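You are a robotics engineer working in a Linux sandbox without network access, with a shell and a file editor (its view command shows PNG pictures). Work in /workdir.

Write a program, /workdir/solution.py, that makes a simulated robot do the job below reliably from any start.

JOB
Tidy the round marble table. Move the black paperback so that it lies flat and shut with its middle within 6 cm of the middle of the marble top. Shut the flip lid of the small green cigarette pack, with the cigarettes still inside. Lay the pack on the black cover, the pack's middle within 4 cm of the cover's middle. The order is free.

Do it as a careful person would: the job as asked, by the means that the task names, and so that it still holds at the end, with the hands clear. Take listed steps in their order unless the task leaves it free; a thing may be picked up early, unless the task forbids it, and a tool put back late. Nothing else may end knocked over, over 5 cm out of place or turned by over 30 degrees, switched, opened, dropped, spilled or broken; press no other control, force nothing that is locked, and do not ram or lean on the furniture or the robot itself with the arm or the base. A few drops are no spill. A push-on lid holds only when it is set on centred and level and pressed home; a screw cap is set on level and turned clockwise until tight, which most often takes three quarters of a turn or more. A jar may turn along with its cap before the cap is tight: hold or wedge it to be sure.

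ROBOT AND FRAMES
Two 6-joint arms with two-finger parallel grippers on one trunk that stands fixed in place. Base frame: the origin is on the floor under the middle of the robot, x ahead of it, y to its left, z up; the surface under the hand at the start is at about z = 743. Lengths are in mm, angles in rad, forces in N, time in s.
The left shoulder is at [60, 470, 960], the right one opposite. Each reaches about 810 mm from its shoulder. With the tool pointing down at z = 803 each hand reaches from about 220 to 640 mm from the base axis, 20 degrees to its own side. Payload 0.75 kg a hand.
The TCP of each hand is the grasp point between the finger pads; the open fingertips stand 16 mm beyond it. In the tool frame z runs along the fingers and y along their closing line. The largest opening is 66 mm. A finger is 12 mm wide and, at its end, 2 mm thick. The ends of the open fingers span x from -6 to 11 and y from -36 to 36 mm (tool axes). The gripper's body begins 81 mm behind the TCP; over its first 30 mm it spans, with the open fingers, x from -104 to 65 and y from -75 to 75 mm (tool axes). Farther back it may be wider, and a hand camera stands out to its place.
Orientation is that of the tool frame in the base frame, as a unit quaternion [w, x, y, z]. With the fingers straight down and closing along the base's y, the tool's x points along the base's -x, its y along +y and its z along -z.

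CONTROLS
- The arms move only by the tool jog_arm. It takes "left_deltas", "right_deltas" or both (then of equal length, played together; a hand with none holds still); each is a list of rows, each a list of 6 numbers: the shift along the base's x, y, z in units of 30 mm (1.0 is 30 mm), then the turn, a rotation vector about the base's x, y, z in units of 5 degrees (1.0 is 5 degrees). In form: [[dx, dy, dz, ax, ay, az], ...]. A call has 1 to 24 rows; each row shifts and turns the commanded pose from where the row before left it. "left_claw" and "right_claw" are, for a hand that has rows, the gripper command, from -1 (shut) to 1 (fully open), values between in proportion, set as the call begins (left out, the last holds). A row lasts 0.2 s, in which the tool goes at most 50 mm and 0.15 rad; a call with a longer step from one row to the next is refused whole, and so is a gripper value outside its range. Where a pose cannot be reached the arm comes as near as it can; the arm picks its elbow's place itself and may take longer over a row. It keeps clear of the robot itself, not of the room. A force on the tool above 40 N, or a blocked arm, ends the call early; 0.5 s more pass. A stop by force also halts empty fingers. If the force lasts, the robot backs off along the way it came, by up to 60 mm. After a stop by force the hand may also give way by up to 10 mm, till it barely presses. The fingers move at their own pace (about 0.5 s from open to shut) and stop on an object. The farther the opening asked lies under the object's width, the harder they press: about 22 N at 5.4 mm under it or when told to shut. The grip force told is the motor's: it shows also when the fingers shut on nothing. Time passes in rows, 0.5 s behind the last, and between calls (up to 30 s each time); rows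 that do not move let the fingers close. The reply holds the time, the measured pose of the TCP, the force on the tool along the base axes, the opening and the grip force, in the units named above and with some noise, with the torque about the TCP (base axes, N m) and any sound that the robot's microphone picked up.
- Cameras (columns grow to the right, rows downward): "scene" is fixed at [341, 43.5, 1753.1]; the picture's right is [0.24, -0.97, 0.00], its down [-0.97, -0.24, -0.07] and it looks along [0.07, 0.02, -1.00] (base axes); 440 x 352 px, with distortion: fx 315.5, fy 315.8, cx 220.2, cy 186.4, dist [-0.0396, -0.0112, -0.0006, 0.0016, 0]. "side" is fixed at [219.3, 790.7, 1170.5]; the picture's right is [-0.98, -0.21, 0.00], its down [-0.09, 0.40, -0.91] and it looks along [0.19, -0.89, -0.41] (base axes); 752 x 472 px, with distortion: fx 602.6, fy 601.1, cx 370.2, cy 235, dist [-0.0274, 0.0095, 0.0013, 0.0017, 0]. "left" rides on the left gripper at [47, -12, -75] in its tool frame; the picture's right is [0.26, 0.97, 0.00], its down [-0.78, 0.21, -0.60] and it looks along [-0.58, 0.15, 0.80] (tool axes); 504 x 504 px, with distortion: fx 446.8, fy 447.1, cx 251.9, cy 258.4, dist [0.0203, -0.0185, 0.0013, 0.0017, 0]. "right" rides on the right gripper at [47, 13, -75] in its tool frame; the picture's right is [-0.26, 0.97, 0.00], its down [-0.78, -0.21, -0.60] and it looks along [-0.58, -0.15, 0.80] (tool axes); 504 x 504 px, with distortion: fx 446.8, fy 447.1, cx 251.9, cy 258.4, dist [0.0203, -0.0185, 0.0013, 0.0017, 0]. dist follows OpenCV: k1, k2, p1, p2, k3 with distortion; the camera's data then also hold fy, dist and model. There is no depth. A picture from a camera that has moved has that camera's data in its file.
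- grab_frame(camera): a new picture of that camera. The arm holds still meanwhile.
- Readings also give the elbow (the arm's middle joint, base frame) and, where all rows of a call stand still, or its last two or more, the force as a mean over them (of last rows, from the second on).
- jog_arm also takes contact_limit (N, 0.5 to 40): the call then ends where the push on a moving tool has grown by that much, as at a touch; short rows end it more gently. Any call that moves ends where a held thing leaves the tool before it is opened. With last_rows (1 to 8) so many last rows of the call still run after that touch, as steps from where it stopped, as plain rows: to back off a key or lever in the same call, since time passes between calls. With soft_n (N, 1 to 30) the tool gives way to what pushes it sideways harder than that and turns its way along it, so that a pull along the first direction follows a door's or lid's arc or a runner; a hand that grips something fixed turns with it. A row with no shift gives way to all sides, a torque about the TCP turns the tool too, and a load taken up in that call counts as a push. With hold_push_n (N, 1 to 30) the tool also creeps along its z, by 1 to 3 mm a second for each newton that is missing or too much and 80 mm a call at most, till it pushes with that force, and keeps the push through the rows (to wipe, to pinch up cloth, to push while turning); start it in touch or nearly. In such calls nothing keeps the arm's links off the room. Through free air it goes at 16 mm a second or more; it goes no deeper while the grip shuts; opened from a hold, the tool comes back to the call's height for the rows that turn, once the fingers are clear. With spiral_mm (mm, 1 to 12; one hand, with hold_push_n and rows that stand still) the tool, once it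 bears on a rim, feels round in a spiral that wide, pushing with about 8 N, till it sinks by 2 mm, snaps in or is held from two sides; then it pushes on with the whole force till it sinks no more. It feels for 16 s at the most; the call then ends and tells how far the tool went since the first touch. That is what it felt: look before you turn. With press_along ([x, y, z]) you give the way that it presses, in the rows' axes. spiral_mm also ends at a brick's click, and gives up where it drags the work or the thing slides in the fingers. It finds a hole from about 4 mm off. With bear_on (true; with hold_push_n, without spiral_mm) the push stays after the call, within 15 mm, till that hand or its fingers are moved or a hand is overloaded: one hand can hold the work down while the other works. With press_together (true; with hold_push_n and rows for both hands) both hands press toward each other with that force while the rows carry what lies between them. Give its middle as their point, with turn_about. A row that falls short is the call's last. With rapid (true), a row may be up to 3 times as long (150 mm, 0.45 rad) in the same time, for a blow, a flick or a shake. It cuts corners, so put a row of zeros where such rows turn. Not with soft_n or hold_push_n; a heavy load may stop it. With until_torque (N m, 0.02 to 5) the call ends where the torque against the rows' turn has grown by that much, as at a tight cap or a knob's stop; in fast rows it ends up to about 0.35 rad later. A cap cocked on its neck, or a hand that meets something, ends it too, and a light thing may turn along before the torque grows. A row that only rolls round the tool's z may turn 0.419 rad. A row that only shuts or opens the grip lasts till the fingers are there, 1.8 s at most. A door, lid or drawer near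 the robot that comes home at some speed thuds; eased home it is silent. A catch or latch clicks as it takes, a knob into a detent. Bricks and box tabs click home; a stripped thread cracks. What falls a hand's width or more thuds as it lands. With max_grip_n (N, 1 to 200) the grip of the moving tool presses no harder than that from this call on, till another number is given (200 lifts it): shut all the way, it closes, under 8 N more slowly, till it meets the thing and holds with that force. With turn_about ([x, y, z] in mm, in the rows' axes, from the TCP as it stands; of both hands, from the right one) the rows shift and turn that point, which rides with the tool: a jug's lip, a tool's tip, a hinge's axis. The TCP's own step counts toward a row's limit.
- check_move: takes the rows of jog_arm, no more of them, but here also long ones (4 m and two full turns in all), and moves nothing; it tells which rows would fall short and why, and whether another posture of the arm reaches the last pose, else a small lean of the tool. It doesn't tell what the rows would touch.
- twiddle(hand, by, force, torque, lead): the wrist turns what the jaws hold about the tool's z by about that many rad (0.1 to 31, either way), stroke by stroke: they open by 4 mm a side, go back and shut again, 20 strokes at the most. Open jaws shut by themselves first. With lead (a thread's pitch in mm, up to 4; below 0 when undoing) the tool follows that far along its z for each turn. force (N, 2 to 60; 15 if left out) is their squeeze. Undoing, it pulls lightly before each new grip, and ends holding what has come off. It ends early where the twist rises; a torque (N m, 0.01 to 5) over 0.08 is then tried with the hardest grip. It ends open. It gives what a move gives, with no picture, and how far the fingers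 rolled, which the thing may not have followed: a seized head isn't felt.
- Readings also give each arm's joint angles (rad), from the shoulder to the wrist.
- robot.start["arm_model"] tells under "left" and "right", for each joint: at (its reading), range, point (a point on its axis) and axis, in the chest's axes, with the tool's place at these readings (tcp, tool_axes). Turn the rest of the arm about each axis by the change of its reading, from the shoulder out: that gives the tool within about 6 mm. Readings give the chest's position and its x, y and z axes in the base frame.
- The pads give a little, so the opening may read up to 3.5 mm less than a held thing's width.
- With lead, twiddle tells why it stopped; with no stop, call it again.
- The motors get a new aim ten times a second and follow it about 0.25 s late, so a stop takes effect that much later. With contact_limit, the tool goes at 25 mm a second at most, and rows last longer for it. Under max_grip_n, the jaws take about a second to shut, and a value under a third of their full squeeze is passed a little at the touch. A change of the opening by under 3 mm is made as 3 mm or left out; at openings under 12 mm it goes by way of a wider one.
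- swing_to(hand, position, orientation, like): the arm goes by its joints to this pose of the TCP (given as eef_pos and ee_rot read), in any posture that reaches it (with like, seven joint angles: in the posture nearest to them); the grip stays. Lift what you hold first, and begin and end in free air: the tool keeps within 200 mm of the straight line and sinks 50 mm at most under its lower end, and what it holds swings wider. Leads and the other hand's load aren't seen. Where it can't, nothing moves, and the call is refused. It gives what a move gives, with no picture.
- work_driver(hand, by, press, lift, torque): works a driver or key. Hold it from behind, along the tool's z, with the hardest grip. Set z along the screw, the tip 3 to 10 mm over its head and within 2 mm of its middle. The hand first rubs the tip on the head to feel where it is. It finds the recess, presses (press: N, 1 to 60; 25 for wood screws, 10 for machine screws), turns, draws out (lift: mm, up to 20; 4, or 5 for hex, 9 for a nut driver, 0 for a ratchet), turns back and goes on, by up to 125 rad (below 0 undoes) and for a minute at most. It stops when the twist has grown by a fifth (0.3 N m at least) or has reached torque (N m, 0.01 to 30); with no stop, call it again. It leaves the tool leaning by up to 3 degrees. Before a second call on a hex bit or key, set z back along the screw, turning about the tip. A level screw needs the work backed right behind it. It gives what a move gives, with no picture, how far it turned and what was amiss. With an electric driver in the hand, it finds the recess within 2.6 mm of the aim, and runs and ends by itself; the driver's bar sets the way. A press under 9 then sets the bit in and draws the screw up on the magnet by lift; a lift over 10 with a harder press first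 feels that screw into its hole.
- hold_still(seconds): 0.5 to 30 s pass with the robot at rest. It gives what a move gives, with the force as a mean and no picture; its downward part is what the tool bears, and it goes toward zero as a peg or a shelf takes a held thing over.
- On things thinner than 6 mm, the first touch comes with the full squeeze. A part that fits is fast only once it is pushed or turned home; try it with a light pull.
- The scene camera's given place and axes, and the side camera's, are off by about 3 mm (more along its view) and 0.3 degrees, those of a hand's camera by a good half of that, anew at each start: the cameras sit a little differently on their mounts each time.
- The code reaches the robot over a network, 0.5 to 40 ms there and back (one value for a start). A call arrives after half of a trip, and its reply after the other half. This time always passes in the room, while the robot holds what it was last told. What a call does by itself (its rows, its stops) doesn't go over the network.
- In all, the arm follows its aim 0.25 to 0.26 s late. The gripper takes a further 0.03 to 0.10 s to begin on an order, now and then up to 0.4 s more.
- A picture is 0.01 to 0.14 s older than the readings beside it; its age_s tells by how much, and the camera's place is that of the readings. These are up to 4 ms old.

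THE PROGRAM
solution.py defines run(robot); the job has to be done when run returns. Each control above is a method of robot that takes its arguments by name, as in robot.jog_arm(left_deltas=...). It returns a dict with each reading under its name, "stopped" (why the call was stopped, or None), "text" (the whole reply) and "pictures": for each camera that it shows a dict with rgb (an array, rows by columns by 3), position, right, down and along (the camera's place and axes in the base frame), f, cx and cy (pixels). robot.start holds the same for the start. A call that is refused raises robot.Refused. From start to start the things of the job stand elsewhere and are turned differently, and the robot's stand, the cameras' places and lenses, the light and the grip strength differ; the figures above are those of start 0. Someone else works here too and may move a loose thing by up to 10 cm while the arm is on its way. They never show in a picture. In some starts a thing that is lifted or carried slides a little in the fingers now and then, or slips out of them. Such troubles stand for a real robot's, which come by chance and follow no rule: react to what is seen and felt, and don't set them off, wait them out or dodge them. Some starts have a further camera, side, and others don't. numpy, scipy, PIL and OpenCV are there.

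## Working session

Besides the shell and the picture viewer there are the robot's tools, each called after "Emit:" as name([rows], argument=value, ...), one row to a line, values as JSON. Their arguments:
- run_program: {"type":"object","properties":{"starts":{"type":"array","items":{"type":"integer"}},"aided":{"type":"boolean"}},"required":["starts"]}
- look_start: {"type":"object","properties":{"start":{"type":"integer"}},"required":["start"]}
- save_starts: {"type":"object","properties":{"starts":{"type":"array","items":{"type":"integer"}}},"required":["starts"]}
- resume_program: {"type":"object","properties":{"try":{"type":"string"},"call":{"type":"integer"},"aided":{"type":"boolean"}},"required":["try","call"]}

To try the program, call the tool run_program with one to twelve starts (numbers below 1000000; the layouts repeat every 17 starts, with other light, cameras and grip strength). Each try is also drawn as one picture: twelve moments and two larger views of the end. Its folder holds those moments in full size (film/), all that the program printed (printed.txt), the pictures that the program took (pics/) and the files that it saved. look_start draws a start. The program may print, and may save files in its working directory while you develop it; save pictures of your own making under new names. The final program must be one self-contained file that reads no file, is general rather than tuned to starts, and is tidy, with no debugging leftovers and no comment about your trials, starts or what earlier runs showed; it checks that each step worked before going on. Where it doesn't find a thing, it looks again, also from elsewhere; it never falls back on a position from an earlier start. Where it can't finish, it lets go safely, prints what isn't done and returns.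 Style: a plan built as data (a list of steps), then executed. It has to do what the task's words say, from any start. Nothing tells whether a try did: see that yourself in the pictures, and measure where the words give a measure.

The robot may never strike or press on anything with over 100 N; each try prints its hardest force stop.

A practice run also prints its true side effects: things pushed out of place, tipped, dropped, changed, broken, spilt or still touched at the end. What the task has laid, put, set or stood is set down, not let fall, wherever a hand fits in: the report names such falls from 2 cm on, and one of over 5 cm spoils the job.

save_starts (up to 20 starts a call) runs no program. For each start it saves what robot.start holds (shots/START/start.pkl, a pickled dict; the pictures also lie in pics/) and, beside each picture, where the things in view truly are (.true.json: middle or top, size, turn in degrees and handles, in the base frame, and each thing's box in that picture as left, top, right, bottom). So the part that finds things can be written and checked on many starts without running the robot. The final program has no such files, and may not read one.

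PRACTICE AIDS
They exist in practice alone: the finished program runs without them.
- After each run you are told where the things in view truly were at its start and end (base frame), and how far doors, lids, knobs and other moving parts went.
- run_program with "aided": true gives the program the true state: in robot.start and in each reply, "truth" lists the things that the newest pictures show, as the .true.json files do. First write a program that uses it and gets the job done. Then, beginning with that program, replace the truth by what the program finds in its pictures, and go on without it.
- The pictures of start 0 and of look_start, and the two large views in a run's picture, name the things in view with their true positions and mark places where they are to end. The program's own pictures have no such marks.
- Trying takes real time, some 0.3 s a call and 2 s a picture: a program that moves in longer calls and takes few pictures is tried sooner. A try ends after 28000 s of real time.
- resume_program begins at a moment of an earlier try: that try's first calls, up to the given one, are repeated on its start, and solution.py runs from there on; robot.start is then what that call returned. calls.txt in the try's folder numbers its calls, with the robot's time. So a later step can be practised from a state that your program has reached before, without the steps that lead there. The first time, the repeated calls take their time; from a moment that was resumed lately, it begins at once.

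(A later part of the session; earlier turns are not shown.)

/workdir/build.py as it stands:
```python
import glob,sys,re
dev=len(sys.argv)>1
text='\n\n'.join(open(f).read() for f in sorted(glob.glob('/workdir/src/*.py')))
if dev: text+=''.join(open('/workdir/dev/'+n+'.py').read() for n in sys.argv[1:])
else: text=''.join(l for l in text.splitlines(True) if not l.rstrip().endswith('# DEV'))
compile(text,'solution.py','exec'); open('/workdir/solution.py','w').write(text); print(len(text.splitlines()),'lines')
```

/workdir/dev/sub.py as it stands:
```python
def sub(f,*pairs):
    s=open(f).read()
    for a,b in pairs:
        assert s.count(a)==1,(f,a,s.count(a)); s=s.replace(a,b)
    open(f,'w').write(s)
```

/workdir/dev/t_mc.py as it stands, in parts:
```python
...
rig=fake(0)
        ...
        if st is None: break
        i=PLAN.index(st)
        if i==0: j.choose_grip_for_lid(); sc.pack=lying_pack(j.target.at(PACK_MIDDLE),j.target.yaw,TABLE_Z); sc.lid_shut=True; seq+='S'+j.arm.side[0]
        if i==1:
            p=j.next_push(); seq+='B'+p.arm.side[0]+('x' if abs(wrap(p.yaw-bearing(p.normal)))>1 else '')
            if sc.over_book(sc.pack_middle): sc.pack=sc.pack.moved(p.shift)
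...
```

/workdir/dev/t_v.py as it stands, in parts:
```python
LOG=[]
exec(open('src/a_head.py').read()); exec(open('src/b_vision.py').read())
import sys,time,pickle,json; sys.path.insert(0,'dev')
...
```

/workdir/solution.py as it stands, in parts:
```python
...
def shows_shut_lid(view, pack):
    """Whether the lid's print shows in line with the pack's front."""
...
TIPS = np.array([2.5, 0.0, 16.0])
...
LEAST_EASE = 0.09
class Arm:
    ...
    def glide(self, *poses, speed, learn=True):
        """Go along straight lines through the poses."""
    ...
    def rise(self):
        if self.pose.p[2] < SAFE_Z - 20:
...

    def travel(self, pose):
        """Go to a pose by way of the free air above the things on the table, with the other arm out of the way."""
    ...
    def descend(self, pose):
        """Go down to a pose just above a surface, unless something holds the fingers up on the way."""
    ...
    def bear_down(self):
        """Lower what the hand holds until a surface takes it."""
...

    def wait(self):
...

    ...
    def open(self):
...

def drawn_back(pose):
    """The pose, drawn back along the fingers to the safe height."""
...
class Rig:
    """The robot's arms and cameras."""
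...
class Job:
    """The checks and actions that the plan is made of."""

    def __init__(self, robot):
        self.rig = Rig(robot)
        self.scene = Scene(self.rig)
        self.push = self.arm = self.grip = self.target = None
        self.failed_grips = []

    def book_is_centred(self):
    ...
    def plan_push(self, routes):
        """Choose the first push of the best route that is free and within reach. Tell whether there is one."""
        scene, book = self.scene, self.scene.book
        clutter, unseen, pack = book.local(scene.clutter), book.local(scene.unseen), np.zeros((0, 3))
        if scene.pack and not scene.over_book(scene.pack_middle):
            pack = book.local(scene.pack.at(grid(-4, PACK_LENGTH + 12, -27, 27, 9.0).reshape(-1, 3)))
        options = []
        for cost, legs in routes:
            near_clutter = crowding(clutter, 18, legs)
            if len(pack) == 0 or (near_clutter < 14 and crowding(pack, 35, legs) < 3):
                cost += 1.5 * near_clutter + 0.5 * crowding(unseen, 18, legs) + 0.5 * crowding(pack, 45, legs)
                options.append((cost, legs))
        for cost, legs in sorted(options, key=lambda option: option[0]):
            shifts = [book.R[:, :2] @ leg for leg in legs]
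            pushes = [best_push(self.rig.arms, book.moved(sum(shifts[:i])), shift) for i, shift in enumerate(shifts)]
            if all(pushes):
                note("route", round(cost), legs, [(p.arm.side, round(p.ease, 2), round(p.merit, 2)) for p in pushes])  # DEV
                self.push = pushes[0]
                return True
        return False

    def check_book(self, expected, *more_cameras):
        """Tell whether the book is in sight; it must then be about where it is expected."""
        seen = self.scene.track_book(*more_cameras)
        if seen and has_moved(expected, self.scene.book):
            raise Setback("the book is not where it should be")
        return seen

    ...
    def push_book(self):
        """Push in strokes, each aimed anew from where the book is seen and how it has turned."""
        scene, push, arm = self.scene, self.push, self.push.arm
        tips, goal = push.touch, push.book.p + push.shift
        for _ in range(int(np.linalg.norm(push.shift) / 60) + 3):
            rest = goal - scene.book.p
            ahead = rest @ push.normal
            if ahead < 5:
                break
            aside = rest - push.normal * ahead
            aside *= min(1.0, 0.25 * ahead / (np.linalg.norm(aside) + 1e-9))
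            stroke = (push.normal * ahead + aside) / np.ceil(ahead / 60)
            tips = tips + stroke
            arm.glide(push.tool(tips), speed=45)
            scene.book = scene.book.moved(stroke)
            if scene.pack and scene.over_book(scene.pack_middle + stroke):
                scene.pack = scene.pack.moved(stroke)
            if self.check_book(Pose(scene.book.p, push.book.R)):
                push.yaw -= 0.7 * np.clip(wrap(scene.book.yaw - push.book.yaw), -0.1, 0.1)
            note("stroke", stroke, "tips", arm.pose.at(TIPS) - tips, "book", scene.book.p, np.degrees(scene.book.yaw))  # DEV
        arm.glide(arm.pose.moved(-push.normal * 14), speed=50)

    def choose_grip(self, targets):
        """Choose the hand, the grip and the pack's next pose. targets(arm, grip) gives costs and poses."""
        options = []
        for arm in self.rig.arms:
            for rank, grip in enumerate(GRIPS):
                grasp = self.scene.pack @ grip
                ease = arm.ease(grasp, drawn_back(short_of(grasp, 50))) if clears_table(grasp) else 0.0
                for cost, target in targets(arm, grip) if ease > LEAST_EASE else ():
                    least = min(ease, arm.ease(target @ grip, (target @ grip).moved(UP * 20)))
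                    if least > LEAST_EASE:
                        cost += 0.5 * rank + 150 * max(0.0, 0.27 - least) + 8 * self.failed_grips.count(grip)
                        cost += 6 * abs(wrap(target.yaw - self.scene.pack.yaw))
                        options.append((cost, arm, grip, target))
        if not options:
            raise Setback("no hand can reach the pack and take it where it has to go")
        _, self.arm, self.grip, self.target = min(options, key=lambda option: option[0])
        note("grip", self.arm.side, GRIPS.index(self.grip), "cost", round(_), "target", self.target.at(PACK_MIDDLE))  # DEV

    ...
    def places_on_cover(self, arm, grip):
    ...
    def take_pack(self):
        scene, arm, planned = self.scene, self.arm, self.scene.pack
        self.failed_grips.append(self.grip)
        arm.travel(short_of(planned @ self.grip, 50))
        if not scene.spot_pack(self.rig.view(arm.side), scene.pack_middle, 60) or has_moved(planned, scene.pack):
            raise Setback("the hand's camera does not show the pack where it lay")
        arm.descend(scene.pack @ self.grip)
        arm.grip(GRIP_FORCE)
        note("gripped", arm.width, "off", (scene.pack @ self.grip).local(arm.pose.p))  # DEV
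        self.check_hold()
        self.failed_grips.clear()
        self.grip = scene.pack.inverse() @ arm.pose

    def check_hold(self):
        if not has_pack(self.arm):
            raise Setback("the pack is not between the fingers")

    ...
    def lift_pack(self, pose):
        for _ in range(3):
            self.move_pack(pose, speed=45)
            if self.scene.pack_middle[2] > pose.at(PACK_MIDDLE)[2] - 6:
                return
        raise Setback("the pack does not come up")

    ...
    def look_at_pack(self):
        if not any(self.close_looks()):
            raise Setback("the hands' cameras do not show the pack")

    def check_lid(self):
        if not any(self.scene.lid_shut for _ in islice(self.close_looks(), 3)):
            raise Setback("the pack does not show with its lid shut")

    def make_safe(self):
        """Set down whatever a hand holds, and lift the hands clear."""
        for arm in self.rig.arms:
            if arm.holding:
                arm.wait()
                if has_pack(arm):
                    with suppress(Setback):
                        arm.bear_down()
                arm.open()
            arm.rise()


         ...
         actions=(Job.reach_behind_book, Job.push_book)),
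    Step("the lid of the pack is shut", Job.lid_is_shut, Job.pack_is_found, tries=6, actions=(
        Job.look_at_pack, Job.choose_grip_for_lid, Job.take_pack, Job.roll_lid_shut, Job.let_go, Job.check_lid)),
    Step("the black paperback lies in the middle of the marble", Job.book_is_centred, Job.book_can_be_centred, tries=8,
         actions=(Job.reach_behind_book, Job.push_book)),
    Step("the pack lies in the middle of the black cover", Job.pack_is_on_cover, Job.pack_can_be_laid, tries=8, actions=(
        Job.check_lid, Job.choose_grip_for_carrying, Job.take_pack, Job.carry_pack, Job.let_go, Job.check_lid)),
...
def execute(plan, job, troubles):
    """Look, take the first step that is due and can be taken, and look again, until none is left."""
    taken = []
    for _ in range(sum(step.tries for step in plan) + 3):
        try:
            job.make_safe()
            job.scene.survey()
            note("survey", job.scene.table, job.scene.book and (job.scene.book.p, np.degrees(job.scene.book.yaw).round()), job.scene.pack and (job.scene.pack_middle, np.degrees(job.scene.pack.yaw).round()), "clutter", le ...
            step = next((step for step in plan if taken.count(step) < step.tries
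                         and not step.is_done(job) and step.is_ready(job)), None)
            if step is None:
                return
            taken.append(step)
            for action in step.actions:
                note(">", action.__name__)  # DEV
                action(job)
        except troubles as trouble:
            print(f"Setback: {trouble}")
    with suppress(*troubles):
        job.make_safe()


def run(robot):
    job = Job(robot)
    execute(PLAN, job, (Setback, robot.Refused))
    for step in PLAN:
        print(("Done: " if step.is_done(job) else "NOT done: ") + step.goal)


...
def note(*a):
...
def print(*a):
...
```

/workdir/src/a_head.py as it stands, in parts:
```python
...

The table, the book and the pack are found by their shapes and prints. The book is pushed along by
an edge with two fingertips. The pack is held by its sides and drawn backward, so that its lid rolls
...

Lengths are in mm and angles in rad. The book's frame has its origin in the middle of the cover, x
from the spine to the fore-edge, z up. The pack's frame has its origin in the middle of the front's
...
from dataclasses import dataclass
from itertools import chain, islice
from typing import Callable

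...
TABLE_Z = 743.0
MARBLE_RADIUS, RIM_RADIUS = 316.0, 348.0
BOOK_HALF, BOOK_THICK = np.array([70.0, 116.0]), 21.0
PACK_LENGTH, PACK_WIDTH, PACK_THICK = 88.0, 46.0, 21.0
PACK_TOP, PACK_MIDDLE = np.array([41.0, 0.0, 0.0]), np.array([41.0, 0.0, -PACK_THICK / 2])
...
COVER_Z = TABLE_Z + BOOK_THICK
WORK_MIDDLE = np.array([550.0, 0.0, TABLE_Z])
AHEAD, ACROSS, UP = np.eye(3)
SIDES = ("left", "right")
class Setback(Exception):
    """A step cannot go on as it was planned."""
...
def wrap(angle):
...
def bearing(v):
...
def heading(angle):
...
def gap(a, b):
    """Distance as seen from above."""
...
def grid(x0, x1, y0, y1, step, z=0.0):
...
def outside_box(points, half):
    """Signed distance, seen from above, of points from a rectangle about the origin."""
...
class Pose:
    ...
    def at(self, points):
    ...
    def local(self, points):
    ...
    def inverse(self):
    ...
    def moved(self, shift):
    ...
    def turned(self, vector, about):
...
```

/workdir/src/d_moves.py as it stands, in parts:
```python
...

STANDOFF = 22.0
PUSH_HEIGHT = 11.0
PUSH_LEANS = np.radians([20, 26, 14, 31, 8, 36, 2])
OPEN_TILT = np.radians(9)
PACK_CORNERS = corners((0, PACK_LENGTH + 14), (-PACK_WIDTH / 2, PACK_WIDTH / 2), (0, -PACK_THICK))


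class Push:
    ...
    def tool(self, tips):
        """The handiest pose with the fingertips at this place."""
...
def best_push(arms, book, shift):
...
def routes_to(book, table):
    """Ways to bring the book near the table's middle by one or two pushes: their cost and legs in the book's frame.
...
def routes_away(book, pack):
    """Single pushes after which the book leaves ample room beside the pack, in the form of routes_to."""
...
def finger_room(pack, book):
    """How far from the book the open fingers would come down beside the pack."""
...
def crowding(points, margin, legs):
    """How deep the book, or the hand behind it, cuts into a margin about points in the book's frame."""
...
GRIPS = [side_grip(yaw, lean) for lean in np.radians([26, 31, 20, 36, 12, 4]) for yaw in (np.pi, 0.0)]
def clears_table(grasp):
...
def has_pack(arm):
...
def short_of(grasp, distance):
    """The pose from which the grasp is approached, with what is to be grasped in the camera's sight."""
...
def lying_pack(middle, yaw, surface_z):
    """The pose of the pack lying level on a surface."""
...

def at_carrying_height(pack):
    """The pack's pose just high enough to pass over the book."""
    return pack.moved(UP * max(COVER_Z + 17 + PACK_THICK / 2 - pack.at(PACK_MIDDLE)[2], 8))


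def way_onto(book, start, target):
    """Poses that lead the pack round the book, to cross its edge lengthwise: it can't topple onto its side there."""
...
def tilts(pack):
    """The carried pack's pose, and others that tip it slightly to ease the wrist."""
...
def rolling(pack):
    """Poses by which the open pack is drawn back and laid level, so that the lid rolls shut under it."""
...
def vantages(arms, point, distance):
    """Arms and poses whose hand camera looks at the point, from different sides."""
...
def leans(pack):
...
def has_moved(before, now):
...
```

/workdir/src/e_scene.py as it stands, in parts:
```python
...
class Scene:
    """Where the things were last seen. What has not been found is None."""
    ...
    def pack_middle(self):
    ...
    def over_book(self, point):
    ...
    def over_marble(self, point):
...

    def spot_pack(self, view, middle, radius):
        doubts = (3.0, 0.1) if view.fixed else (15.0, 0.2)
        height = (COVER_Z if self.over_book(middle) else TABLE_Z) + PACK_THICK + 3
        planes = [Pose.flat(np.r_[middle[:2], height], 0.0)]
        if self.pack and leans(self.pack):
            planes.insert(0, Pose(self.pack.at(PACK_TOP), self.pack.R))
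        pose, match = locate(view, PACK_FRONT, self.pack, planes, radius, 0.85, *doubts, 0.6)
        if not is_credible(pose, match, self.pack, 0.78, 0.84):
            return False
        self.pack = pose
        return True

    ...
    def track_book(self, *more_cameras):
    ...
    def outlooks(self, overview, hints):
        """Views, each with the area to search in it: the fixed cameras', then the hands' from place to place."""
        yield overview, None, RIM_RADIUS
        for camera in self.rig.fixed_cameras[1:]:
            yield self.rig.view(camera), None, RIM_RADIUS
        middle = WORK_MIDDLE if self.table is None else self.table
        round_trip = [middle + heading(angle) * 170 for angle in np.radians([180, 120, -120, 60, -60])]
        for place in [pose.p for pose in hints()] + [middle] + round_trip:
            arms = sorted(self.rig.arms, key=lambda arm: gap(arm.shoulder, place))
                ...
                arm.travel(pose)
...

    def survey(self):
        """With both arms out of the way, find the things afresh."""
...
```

```bash
cd /workdir && cat > src/f_job.py <<'EOF'
# ---------------------------------------------------------------- the job

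GRIP_FORCE = 12.0
BOOK_NEAR_ENOUGH, PACK_NEAR_ENOUGH = 42.0, 26.0


class Job:
    """The checks and actions that the plan is made of."""

    def __init__(self, robot):
        self.rig = Rig(robot)
        self.scene = Scene(self.rig)
        self.push = self.arm = self.grip = self.target = None
        self.failed_grips = []

    # What is done

    def pack_lies_free(self):
        """Whether a finger fits on either side of the pack. Failed grips raise the demand."""
        scene = self.scene
        if not (scene.pack and scene.book) or leans(scene.pack) or scene.over_book(scene.pack_middle):
            return True
        return finger_room(scene.pack, scene.book) > 8 + min(8 * len(self.failed_grips), 16)

    def lid_is_shut(self):
        return self.pack_is_found() and self.scene.lid_shut

    def book_is_centred(self):
        return self.book_is_found() and gap(self.scene.book.p, self.scene.table) < BOOK_NEAR_ENOUGH

    def pack_is_on_cover(self):
        scene = self.scene
        return self.pack_is_found() and self.book_is_found() and gap(scene.pack_middle, scene.book.p) < PACK_NEAR_ENOUGH

    # What can be done

    def pack_is_found(self):
        return self.scene.pack is not None

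    def book_is_found(self):
        return self.scene.book is not None and self.scene.table is not None

    def book_can_make_room(self):
        return self.plan_push(routes_away(self.scene.book, self.scene.pack))

    def book_can_be_centred(self):
        return self.book_is_found() and self.plan_push(routes_to(self.scene.book, self.scene.table))

    def pack_can_be_laid(self):
        return self.book_is_found() and self.lid_is_shut()

    # Pushing the book

    def plan_push(self, routes):
        """Choose the first push of the best route that is free and within reach. Tell whether there is one."""
        scene, book = self.scene, self.scene.book
        clutter, unseen, pack = book.local(scene.clutter), book.local(scene.unseen), np.zeros((0, 3))
        if scene.pack and not scene.over_book(scene.pack_middle):
            pack = book.local(scene.pack.at(PACK_FOOTPRINT))
        options = []
        for cost, legs in routes:
            near_clutter = crowding(clutter, 18, legs)
            if len(pack) == 0 or (near_clutter < 14 and crowding(pack, 35, legs) < 3):
                cost += 1.5 * near_clutter + 0.5 * crowding(unseen, 18, legs) + 0.5 * crowding(pack, 45, legs)
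                options.append((cost, legs))
        for _, legs in sorted(options, key=itemgetter(0)):
            shifts = [book.R[:, :2] @ leg for leg in legs]
            pushes = [best_push(self.rig.arms, book.moved(sum(shifts[:i])), shift) for i, shift in enumerate(shifts)]
            if all(pushes):
                note("route", round(_), legs, [(p.arm.side, round(p.ease, 2), round(p.merit, 2)) for p in pushes])  # DEV
                self.push = pushes[0]
                return True
        return False

    def check_book(self, expected, *more_cameras):
        """Tell whether the book is in sight; it must then be about where it is expected."""
        seen = self.scene.track_book(*more_cameras)
        if seen and has_moved(expected, self.scene.book):
            raise Setback("the book is not where it should be")
        return seen

    def reach_behind_book(self):
        push = self.push
        push.arm.travel(push.start.moved(UP * 50))
        self.check_book(push.book, push.arm.side)
        push.arm.descend(push.start)
        self.check_book(push.book)

    def push_book(self):
        """Push in strokes, each aimed anew from where the book is seen and how it has turned."""
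        scene, push, arm = self.scene, self.push, self.push.arm
        tips, goal = push.touch, push.book.p + push.shift
        for _ in range(int(np.linalg.norm(push.shift) / STROKE) + 3):
            rest = goal - scene.book.p
            ahead = rest @ push.normal
            if ahead < 5:
                break
            aside = rest - push.normal * ahead
            aside *= min(1.0, 0.25 * ahead / (np.linalg.norm(aside) + 1e-9))
            stroke = (push.normal * ahead + aside) / np.ceil(ahead / STROKE)
            tips = tips + stroke
            arm.glide(push.tool(tips), speed=45)
            scene.shift_book(stroke)
            if self.check_book(Pose(scene.book.p, push.book.R)):
                push.yaw -= 0.7 * np.clip(wrap(scene.book.yaw - push.book.yaw), -0.1, 0.1)
            note("stroke", stroke, "tips", arm.pose.at(TIPS) - tips, "book", scene.book.p, np.degrees(scene.book.yaw))  # DEV
        arm.glide(arm.pose.moved(-push.normal * 14), speed=50)

    # Looking at the pack

    def close_looks(self):
        """Look at the pack with the hands, from side after side. Each sight of it tells whether its lid is shut."""
        scene = self.scene
        for arm, pose in vantages(sorted(self.rig.arms, key=lambda arm: arm is not self.arm), scene.pack_middle, 125):
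            arm.travel(pose)
            view = self.rig.view(arm.side)
            if scene.spot_pack(view, scene.pack_middle, 130):
                scene.lid_shut = shows_shut_lid(view, scene.pack)
                yield scene.lid_shut

    def look_at_pack(self):
        if next(self.close_looks(), None) is None:
            raise Setback("the hands' cameras do not show the pack")

    def check_lid(self):
        if not any(islice(self.close_looks(), 3)):
            raise Setback("the pack does not show with its lid shut")

    # Choosing how to take the pack

    def choose_grip(self, targets):
        """Choose the hand, the grip and the pack's next pose. targets(arm, grip) gives costs and poses."""
        pack, options = self.scene.pack, []
        for arm, (rank, grip) in product(self.rig.arms, enumerate(GRIPS)):
            grasp = pack @ grip
            ease = arm.ease(grasp, drawn_back(short_of(grasp, 50)))
            if ease <= LEAST_EASE or not clears_table(grasp):
                continue
            for cost, target in targets(arm, grip):
                least = min(ease, arm.ease(target @ grip, (target @ grip).moved(UP * 20)))
                if least > LEAST_EASE:
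                    cost += 0.5 * rank + 150 * max(0.0, 0.27 - least) + 8 * self.failed_grips.count(grip)
                    options.append((cost + 6 * abs(wrap(target.yaw - pack.yaw)), arm, grip, target))
        if not options:
            raise Setback("no hand can reach the pack and take it where it has to go")
        _, self.arm, self.grip, self.target = min(options, key=itemgetter(0))
        note("grip", self.arm.side, GRIPS.index(self.grip), "cost", round(_), "target", self.target.at(PACK_MIDDLE))  # DEV

    def choose_grip_for_lid(self):
        self.choose_grip(lambda arm, grip: [(0.0, rolling(self.scene.pack)[-1])])

    def choose_grip_for_carrying(self):
        places_to_regrip = self.places_to_regrip()
        self.choose_grip(lambda arm, grip: places_on_cover(self.scene.book, arm, grip) + places_to_regrip)

    def places_to_regrip(self):
        """Costs and poses of free places on the marble, where the pack lies handy for the arm nearest the book."""
        scene, places = self.scene, []
        arm = min(self.rig.arms, key=lambda arm: gap(arm.shoulder, scene.book.p))
        for point in (grid(-280, 280, -280, 280, 56.0) + scene.table).reshape(-1, 3):
            if scene.room_at(point) > 70 and 420 < gap(point, arm.shoulder) < 620:
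                cost = 100 + 0.1 * gap(point, scene.pack_middle)
                places += [(cost, lying_pack(point, arm.outward(point) + flip, TABLE_Z)) for flip in (0.0, np.pi)]
        return places

    # Handling the pack

    def take_pack(self):
        scene, arm, planned = self.scene, self.arm, self.scene.pack
        self.failed_grips.append(self.grip)
        arm.travel(short_of(planned @ self.grip, 50))
        if not scene.spot_pack(self.rig.view(arm.side), scene.pack_middle, 60) or has_moved(planned, scene.pack):
            raise Setback("the hand's camera does not show the pack where it lay")
        arm.descend(scene.pack @ self.grip)
        arm.grip(GRIP_FORCE)
        note("gripped", arm.width, "off", (scene.pack @ self.grip).local(arm.pose.p))  # DEV
        self.check_hold()
        self.failed_grips.clear()
        self.grip = scene.pack.inverse() @ arm.pose

    def check_hold(self):
        if not has_pack(self.arm):
            raise Setback("the pack is not between the fingers")

    def move_pack(self, *poses, **options):
        self.arm.glide(*(pose @ self.grip for pose in poses), **options)
        self.scene.pack = self.arm.pose @ self.grip.inverse()
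        self.check_hold()

    def first_in_reach(self, poses):
        return next((pose for pose in poses if self.arm.ease(pose @ self.grip) > LEAST_EASE), None)

    def roll_lid_shut(self):
        if not self.scene.lid_shut:
            self.move_pack(*rolling(self.scene.pack), speed=15, learn=False)

    def lift_pack(self):
        self.check_book(self.scene.book)
        lifted = at_carrying_height(self.scene.pack)
        for _ in range(3):
            self.move_pack(lifted, speed=45)
            if self.scene.pack_middle[2] > lifted.at(PACK_MIDDLE)[2] - 6:
                return
        raise Setback("the pack does not come up")

    def carry_pack(self):
        """Carry the pack low to its place, and after the book if that has been moved meanwhile."""
        scene, book = self.scene, self.scene.book
        detour = [self.first_in_reach(tilts(at_carrying_height(pose)))
                  for pose in way_onto(book, scene.pack, self.target) if scene.over_marble(pose.at(PACK_MIDDLE))]
        self.move_pack(*filter(None, detour), at_carrying_height(self.target), speed=70)
        if scene.track_book() and has_moved(book, scene.book):
            self.target = self.first_in_reach(pose for _, pose in places_on_cover(scene.book, self.arm, self.grip))
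            if self.target is None:
                raise Setback("the book has been moved out of the hand's reach")
            self.move_pack(at_carrying_height(self.target), speed=70)

    def set_pack_down(self):
        self.move_pack(self.target.moved(UP * 4), speed=30)
        self.arm.bear_down()
        note("down", self.arm.pose.p - (self.target @ self.grip).p)  # DEV

    def let_go(self):
        self.arm.open()
        self.arm.rise()

    def make_safe(self):
        """Set down whatever a hand holds, and lift the hands clear."""
        for arm in self.rig.arms:
            if arm.holding:
                with suppress(Setback):
                    arm.wait()
                    if has_pack(arm):
                        arm.bear_down()
                arm.open()
            arm.rise()


# ---------------------------------------------------------------- the plan

@dataclass(frozen=True)
class Step:
    goal: str
    is_done: Callable
    is_ready: Callable
    actions: tuple
    tries: int


PLAN = [
    Step(goal="the book leaves room for the fingers beside the pack",
         is_done=Job.pack_lies_free, is_ready=Job.book_can_make_room,
         actions=(Job.reach_behind_book, Job.push_book),
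         tries=3),
    Step(goal="the lid of the pack is shut",
         is_done=Job.lid_is_shut, is_ready=Job.pack_is_found,
         actions=(Job.look_at_pack, Job.choose_grip_for_lid, Job.take_pack, Job.roll_lid_shut, Job.let_go,
                  Job.check_lid),
         tries=6),
    Step(goal="the black paperback lies in the middle of the marble",
         is_done=Job.book_is_centred, is_ready=Job.book_can_be_centred,
         actions=(Job.reach_behind_book, Job.push_book),
         tries=10),
    Step(goal="the pack lies in the middle of the black cover",
         is_done=Job.pack_is_on_cover, is_ready=Job.pack_can_be_laid,
         actions=(Job.check_lid, Job.choose_grip_for_carrying, Job.take_pack, Job.lift_pack, Job.carry_pack,
                  Job.set_pack_down, Job.let_go, Job.check_lid),
         tries=8),
]
SPARE_LOOKS = 2


def execute(plan, job, troubles):
    """Look, take the first step that is due and can be taken, and look again, until all are done or none can be."""
    taken, idle_looks = [], 0
    while idle_looks <= SPARE_LOOKS:
        idle_looks += 1
        try:
            job.make_safe()
            job.scene.survey()
            note("survey", job.scene.table, job.scene.book and (job.scene.book.p, np.degrees(job.scene.book.yaw).round()), job.scene.pack and (job.scene.pack_middle, np.degrees(job.scene.pack.yaw).round()), "clutter", len(job.scene.clutter))  # DEV
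            due = [step for step in plan if not step.is_done(job)]
            if not due:
                return
            step = next((step for step in due if taken.count(step) < step.tries and step.is_ready(job)), None)
            if step:
                taken.append(step)
                idle_looks = 0
                for action in step.actions:
                    note(">", action.__name__)  # DEV
                    action(job)
        except troubles as trouble:
            print(f"Setback: {trouble}")
    with suppress(*troubles):
        job.make_safe()


def run(robot):
    job = Job(robot)
    execute(PLAN, job, (Setback, robot.Refused))
    undone = [step.goal for step in PLAN if not step.is_done(job)]
    print("NOT done: " + "; ".join(undone) if undone else "The job is done.")
EOF
cat > /tmp/ed.py <<'EOF'
exec(open('dev/sub.py').read())
s=open('src/a_head.py').read(); a=s.index('The table, the book'); b=s.index('Lengths are in mm')
open('src/a_head.py','w').write(s[:a]+'''The table, the book and the pack are found by their shapes and prints. The pack is held by its sides
and drawn backward, so that its lid rolls shut on the surface below. The book is pushed along by an
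edge with two fingertips. Then the pack is carried low and set down on the cover. PLAN, at the end,
lists the steps; before each one the table is looked over afresh.

'''+s[b:])
sub('src/a_head.py',("from itertools import chain, islice\n","from itertools import chain, islice, product\nfrom operator import itemgetter\n"),
("WORK_MIDDLE = np.array([550.0, 0.0, TABLE_Z])\n","REACH_MIDDLE = np.array([550.0, 0.0, TABLE_Z])  # of the area that both hands reach; searches spread from here\n"))
for f in ('b_vision','e_scene'):
    s=open(f'src/{f}.py').read(); open(f'src/{f}.py','w').write(s.replace('WORK_MIDDLE','REACH_MIDDLE'))
sub('src/d_moves.py',
("STANDOFF = 22.0\nPUSH_HEIGHT = 11.0\n","STANDOFF, STROKE, PUSH_HEIGHT = 22.0, 60.0, 11.0\n"),
('''(0, -PACK_THICK))
''','''(0, -PACK_THICK))
PACK_FOOTPRINT = grid(-4, PACK_LENGTH + 12, -27, 27, 9.0).reshape(-1, 3)
'''),
('''def at_carrying_height(''','''def places_on_cover(book, arm, grip):
    """Costs and poses for the pack on the cover. Best is the middle, with the hand pointing away from its shoulder."""
    outward = arm.outward(book.p)
    yaw = outward - bearing(-grip.R[:, 0])
    return [(short + 20 * abs(aside), lying_pack(book.p - heading(outward) * short, yaw + aside, COVER_Z))
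            for aside in (0.0, 0.7, -0.7) for short in (0, 7, 14)]


def at_carrying_height('''))
sub('src/e_scene.py',('''    def spot_pack(''','''    def room_at(self, point):
        """The distance from a point to the book, the table's edge or whatever else is or may be there."""
        others = np.linalg.norm(np.vstack([self.clutter, self.unseen]) - point, axis=1).min(initial=np.inf)
        return min(outside_box(self.book.local(point), BOOK_HALF), RIM_RADIUS - gap(point, self.table), others)

    def shift_book(self, shift):
        """Reckon with the book having been pushed, along with what lies on it."""
        if self.pack and self.over_book(self.pack_middle):
            self.pack = self.pack.moved(shift)
        self.book = self.book.moved(shift)

    def spot_pack('''))
sub('dev/t_mc.py',("i=PLAN.index(st)","i=[1,0,1,2][PLAN.index(st)]"),("p=j.next_push(); seq+='B'","p=j.push; seq+=('R' if st is PLAN[0] else 'B')"))
EOF
python3 /tmp/ed.py && python3 build.py && awk 'length>120{print FILENAME": "FNR": "length}' solution.py; python3 -m pyflakes solution.py 2>&1 | head; nproc; (for k in 2 3; do OMP_NUM_THREADS=1 python3 dev/t_mc.py $k 300 > /tmp/mc$k.txt 2>&1 & done; wait); cat /tmp/mc2.txt; grep -e FAIL -e Error /tmp/mc3.txt
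```

```text
1182 lines
solution.py: 524: 122
python3.13: No module named pyflakes
2
('book', 'SlBlBlLl', True) 17 least clearance 13
('book', 'SlBlLl', True) 8 least clearance 11
('book', 'SlBlxBlLl', True) 2 least clearance 25
('book', 'SlLlBlBl', True) 8 least clearance 15
('book', 'SrBlBlLl', True) 7 least clearance 4
('book', 'SrBlLl', True) 2 least clearance 14
('book', 'SrLlBlBl', True) 2 least clearance 17
('pack', 'SlBlBlLl', True) 22 least clearance 5
('pack', 'SlLlBlBl', True) 37 least clearance 20
('pack', 'SrBlBlLl', True) 19 least clearance 5
('pack', 'SrBlBlLr', True) 1 least clearance 20
('pack', 'SrLlBlBl', True) 4 least clearance 20
('pack', 'SrLrBlBlLl', True) 1 least clearance 20
('white', 'SlBlBlLl', True) 20 least clearance 5
('white', 'SlLlBl', True) 1 least clearance -4
('white', 'SlLlBlBl', True) 12 least clearance -38
('white', 'SlLlBlBlBl', True) 2 least clearance 12
('white', 'SrBlBlLl', True) 10 least clearance 4
('white', 'SrLlBlBl', True) 6 least clearance -32
```

```bash
cd /workdir && sed -n 524p solution.py; grep -n -E 'note|JOINTS|DEV|truth' solution.py; python3 - <<'EOF'
import ast,re
src=open('/workdir/solution.py').read(); t=ast.parse(src)
names=[n.name for n in ast.walk(t) if isinstance(n,(ast.FunctionDef,ast.ClassDef))]
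for n in t.body:
    if isinstance(n,ast.Assign):
        names+=[x.id for tg in n.targets for x in ast.walk(tg) if isinstance(x,ast.Name)]
    if isinstance(n,(ast.Import,ast.ImportFrom)): names+=[a.asname or a.name for a in n.names]
print([n for n in names if len(re.findall(r'\b'+n+r'\b',src))<2])
EOF
sed -n '/ways to push, grip and look/,/- the job/p' solution.py
```

```text
            if np.linalg.norm(self.pose.p - pose.p) < within and np.linalg.norm(turn_between(self.pose.R, pose.R)) < 0.02:
['run', '__matmul__']
# ---------------------------------------------------------------- ways to push, grip and look

STANDOFF, STROKE, PUSH_HEIGHT = 22.0, 60.0, 11.0
PUSH_LEANS = np.radians([20, 26, 14, 31, 8, 36, 2])
OPEN_TILT = np.radians(9)
PACK_CORNERS = corners((0, PACK_LENGTH + 14), (-PACK_WIDTH / 2, PACK_WIDTH / 2), (0, -PACK_THICK))
PACK_FOOTPRINT = grid(-4, PACK_LENGTH + 12, -27, 27, 9.0).reshape(-1, 3)


class Push:
    """A straight push of the book by shift, with both open fingertips on the edge behind it."""

    def __init__(self, arm, book, shift, backhand):
        axis = int(np.argmax(np.abs(shift @ book.R)))
        self.arm, self.book, self.shift = arm, book, shift
        self.normal = book.R[:, axis] * np.sign(shift @ book.R[:, axis])
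        self.yaw = bearing(self.normal) + np.pi * backhand
        self.touch = book.p - self.normal * (BOOK_HALF[axis] + 8) - UP * (BOOK_THICK - PUSH_HEIGHT)
        self.start = self.tool(self.touch - self.normal * STANDOFF)
        self.ease = arm.ease(self.start, drawn_back(self.start), self.tool(self.touch + shift))
        self.merit = min(self.ease, 0.3) - 0.1 * backhand

    def tool(self, tips):
        """The handiest pose with the fingertips at this place."""
        poses = [Pose(tips - R @ TIPS, R) for R in (pointing(self.yaw, lean) for lean in PUSH_LEANS)]
        return max(poses, key=lambda pose: min(self.arm.ease(pose), 0.3))


def best_push(arms, book, shift):
    pushes = [Push(arm, book, shift, backhand) for arm in arms for backhand in (False, True)]
    return max((push for push in pushes if push.ease > LEAST_EASE), key=lambda push: push.merit, default=None)


def routes_to(book, table):
    """Ways to bring the book near the table's middle by one or two pushes: their cost and legs in the book's frame.

    Best is to end a little on the robot's side of the middle, where both hands reach the cover well.
    """
    middle, best = book.local([table, table - AHEAD * 12])[:, :2]
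    for end in np.round(middle / 8) * 8 + grid(-44, 44, -44, 44, 8)[..., :2].reshape(-1, 2):
        short, long = np.sort(np.abs(end))
        if gap(end, middle) < 36 and long > 0:
            cost = gap(end, best) + 0.03 * (short + long)
            if short <= 0.18 * long:
                yield cost + 0.3 * short, [end]
            if short > 0:
                yield cost + 8, [end * [1, 0], end * [0, 1]]
                yield cost + 8, [end * [0, 1], end * [1, 0]]


def routes_away(book, pack):
    """Single pushes after which the book leaves ample room beside the pack, in the form of routes_to."""
    for length in range(30, 160, 16):
        for leg in np.vstack([np.eye(2), -np.eye(2)]) * length:
            if finger_room(pack, book.moved(book.R[:, :2] @ leg)) > 28:
                yield length, [leg]


def finger_room(pack, book):
    """How far from the book the open fingers would come down beside the pack."""
    return outside_box(book.local(pack.at(PACK_TOP + np.outer([-34, 34], ACROSS))), BOOK_HALF).min()


def crowding(points, margin, legs):
    """How deep the book, or the hand behind it, cuts into a margin about points in the book's frame."""
    points, depth = points[:, :2], 0.0
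    room = np.minimum(margin, outside_box(points, BOOK_HALF))
    for leg in legs:
        normal = np.sign(leg) * (np.abs(leg) == np.abs(leg).max())
        swept = outside_box(points - np.linspace(leg / 4, leg, 4)[:, None], BOOK_HALF).min(0)
        hand = outside_box(points + normal * (BOOK_HALF + STANDOFF + 8), np.where(normal, 18, 40))
        depth = max(depth, np.max(room - swept, initial=0), np.max(24 - 3 * hand, initial=0))
        points = points - leg
    return depth


def side_grip(yaw, lean):
    """The tool's pose in the pack's frame, with a fingertip halfway down each of the pack's sides."""
    R = pointing(yaw, lean)
    return Pose(np.array([40.0, 0.0, -0.55 * PACK_THICK - (R @ TIPS)[2]]), R)


GRIPS = [side_grip(yaw, lean) for lean in np.radians([26, 31, 20, 36, 12, 4]) for yaw in (np.pi, 0.0)]


def clears_table(grasp):
    return grasp.at(np.vstack(GRIPPER_BOXES))[:, 2].min() > TABLE_Z + 12


def has_pack(arm):
    return -6 < arm.width - PACK_WIDTH < 4


def short_of(grasp, distance):
    """The pose from which the grasp is approached, with what is to be grasped in the camera's sight."""
    return grasp.moved(-grasp.R @ unit(SIGHT + 2 * UP) * distance)


def lying_pack(middle, yaw, surface_z):
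    """The pose of the pack lying level on a surface."""
    pose = Pose.flat([middle[0], middle[1], surface_z + PACK_THICK / 2], yaw)
    return pose.moved(-pose.R @ PACK_MIDDLE)


def places_on_cover(book, arm, grip):
    """Costs and poses for the pack on the cover. Best is the middle, with the hand pointing away from its shoulder."""
    outward = arm.outward(book.p)
    yaw = outward - bearing(-grip.R[:, 0])
    return [(short + 20 * abs(aside), lying_pack(book.p - heading(outward) * short, yaw + aside, COVER_Z))
            for aside in (0.0, 0.7, -0.7) for short in (0, 7, 14)]


def at_carrying_height(pack):
    """The pack's pose just high enough to pass over the book."""
    return pack.moved(UP * max(COVER_Z + 17 + PACK_THICK / 2 - pack.at(PACK_MIDDLE)[2], 8))


def way_onto(book, start, target):
    """Poses that lead the pack round the book, to cross its edge lengthwise: it can't topple onto its side there."""
    along = int(np.argmax(np.abs(target.R[:, 0] @ book.R)))
    across = 1 - along
    first, last = book.local([start.at(PACK_MIDDLE), target.at(PACK_MIDDLE)])
    lane = BOOK_HALF[across] - 40
    if abs(first[across]) < lane or outside_box(first, BOOK_HALF) < 0 or outside_box(last, BOOK_HALF) > 0:
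        return []
    first[along] = np.copysign(max(abs(first[along]), BOOK_HALF[along] + 55), first[along])
    second = first.copy()
    second[across] = np.copysign(lane, first[across])
    return [lying_pack(book.at(point), target.yaw, COVER_Z) for point in (first, second)]


def tilts(pack):
    """The carried pack's pose, and others that tip it slightly to ease the wrist."""
    return [pack.turned(pack.R[:, 1] * angle, pack.at(PACK_MIDDLE)).moved(UP * 25 * abs(angle))
            for angle in (0.0, 0.08, -0.08, 0.16, -0.16)]


def pitched(pack, angle):
    """The pack turned about the edge that its foot rests on; the lid's end goes down."""
    return pack.turned(pack.R[:, 1] * angle, pack.at(-UP * PACK_THICK))


def rolling(pack):
    """Poses by which the open pack is drawn back and laid level, so that the lid rolls shut under it."""
    course = [(1, 6, 1), (4, 12, 1), (7, 17, 1), (9, 20, 2), (10, 21, 4)]
    return [pitched(pack, np.radians(pitch)).moved(-heading(pack.yaw) * back - UP * down)
            for pitch, back, down in course]


def vantages(arms, point, distance):
    """Arms and poses whose hand camera looks at the point, from different sides."""
    for arm in arms:
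        for aside in np.radians([0, 45, -45]):
            axes = (pointing(arm.outward(point) + aside, lean) for lean in np.radians([0, 10, 20, 30]))
            poses = (Pose(point - R @ SIGHT * distance, R) for R in axes)
            pose = next((pose for pose in poses if arm.ease(pose, drawn_back(pose)) > 2 * LEAST_EASE), None)
            if pose:
                yield arm, pose


def leans(pack):
    return pack.R[2, 2] < np.cos(np.radians(19))


def has_moved(before, now):
    return gap(before.p, now.p) > 28 or abs(wrap(now.yaw - before.yaw)) > np.radians(18)


# ---------------------------------------------------------------- what is known of the table

class Scene:
    """Where the things were last seen. What has not been found is None."""

    def __init__(self, rig):
        self.rig = rig
        self.table = self.book = self.pack = None
        self.clutter = self.unseen = np.zeros((0, 3))
        self.lid_shut = False

    @property
    def pack_middle(self):
        return self.pack.at(PACK_MIDDLE)

    def over_book(self, point):
        return self.book is not None and outside_box(self.book.local(point), BOOK_HALF) < 0

    def over_marble(self, point):
        return self.table is not None and gap(point, self.table) < MARBLE_RADIUS - 20

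    def room_at(self, point):
        """The distance from a point to the book, the table's edge or whatever else is or may be there."""
        others = np.linalg.norm(np.vstack([self.clutter, self.unseen]) - point, axis=1).min(initial=np.inf)
        return min(outside_box(self.book.local(point), BOOK_HALF), RIM_RADIUS - gap(point, self.table), others)

    def shift_book(self, shift):
        """Reckon with the book having been pushed, along with what lies on it."""
        if self.pack and self.over_book(self.pack_middle):
            self.pack = self.pack.moved(shift)
        self.book = self.book.moved(shift)

    def spot_pack(self, view, middle, radius):
        doubts = (3.0, 0.1) if view.fixed else (15.0, 0.2)
        height = (COVER_Z if self.over_book(middle) else TABLE_Z) + PACK_THICK + 3
        planes = [Pose.flat(np.r_[middle[:2], height], 0.0)]
        if self.pack and leans(self.pack):
            planes.insert(0, Pose(self.pack.at(PACK_TOP), self.pack.R))
        pose, match = locate(view, PACK_FRONT, self.pack, planes, radius, 0.85, *doubts, 0.6)
        if not is_credible(pose, match, self.pack, 0.78, 0.84):
            return False
        self.pack = pose
        return True

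    def spot_book(self, view, middle, radius):
        if self.pack:
            view.hide(self.pack.at(PACK_CORNERS))
        doubts = (0.3, 0.003) if view.fixed else (15.0, 0.1)
        planes = [Pose.flat(np.r_[middle[:2], COVER_Z], 0.0)]
        pose, match = locate(view, BOOK_COVER, self.book, planes, radius, 0.68, *doubts, 0.4)
        credible = is_credible(pose, match, self.book, 0.48, 0.68)
        if credible or (self.book is None and match > 0.3):
            self.book = Pose.flat(np.r_[pose.p[:2], COVER_Z], pose.yaw)
        return credible

    def track_book(self, *more_cameras):
        cameras = self.rig.fixed_cameras + list(more_cameras)
        return any(self.spot_book(self.rig.view(camera), self.book.p, 130) for camera in cameras)

    def map_clutter(self, view):
        points = grid(-MARBLE_RADIUS, MARBLE_RADIUS, -MARBLE_RADIUS, MARBLE_RADIUS, 5.0) + self.table
        bare = np.linalg.norm(points - self.table, axis=-1) < MARBLE_RADIUS - 10
        bare &= outside_box(self.book.local(view.slid_to(points, COVER_Z)), BOOK_HALF) > 10
        seen = bare & view.sees(points)
        if seen.any():
            self.clutter = points[find_clutter(view, points, seen)]
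        self.unseen = points[::2, ::2][(bare & ~seen)[::2, ::2]]

    def outlooks(self, overview, hints):
        """Views, each with the area to search in it: the fixed cameras', then the hands' from place to place."""
        yield overview, None, RIM_RADIUS
        for camera in self.rig.fixed_cameras[1:]:
            yield self.rig.view(camera), None, RIM_RADIUS
        middle = REACH_MIDDLE if self.table is None else self.table
        round_trip = [middle + heading(angle) * 170 for angle in np.radians([180, 120, -120, 60, -60])]
        for place in [pose.p for pose in hints()] + [middle] + round_trip:
            arms = sorted(self.rig.arms, key=lambda arm: gap(arm.shoulder, place))
            for arm, pose in islice(vantages(arms, np.r_[place[:2], COVER_Z], 240), 1):
                arm.travel(pose)
                yield self.rig.view(arm.side), place, 200

    def survey(self):
        """With both arms out of the way, find the things afresh."""
        self.rig.park()
        overview, pack_view, book_view = self.rig.view("scene"), None, None

        def hints():
            return [pose for pose, view in ((self.book, book_view), (self.pack, pack_view)) if pose and not view]

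        for view, middle, radius in self.outlooks(overview, hints):
            if self.table is None:
                self.table = find_table(view)
            if middle is None:
                middle = REACH_MIDDLE if self.table is None else self.table
            if not pack_view and self.spot_pack(view, middle, radius):
                pack_view = view
            if not book_view and self.spot_book(view, middle, radius):
                book_view = view
            if pack_view and book_view and self.table is not None:
                break
        if not book_view:
            self.book = None
        elif self.table is not None:
            self.map_clutter(overview)
        self.pack = self.resting_pack(pack_view) if pack_view else None
        self.rig.park()

    def resting_pack(self, view):
        """The pack as seen from afar, set on the surface that lies under it unless it leans on something."""
        if leans(self.pack):
            return self.pack
        middle = self.pack.at(PACK_TOP)
        surface = COVER_Z if self.over_book(middle) else TABLE_Z
        if view.fixed:
            middle = view.slid_to(middle, surface + PACK_THICK + (0 if self.lid_shut else 6))
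        return pitched(lying_pack(middle, self.pack.yaw, surface), 0.0 if self.lid_shut else -OPEN_TILT)


def is_credible(pose, match, known, fair, good):
    """A fair match confirms the known place; it takes a good one to believe in a new place."""
    return match > good or (match > fair and known is not None and not has_moved(known, pose))


# ---------------------------------------------------------------- the job
```

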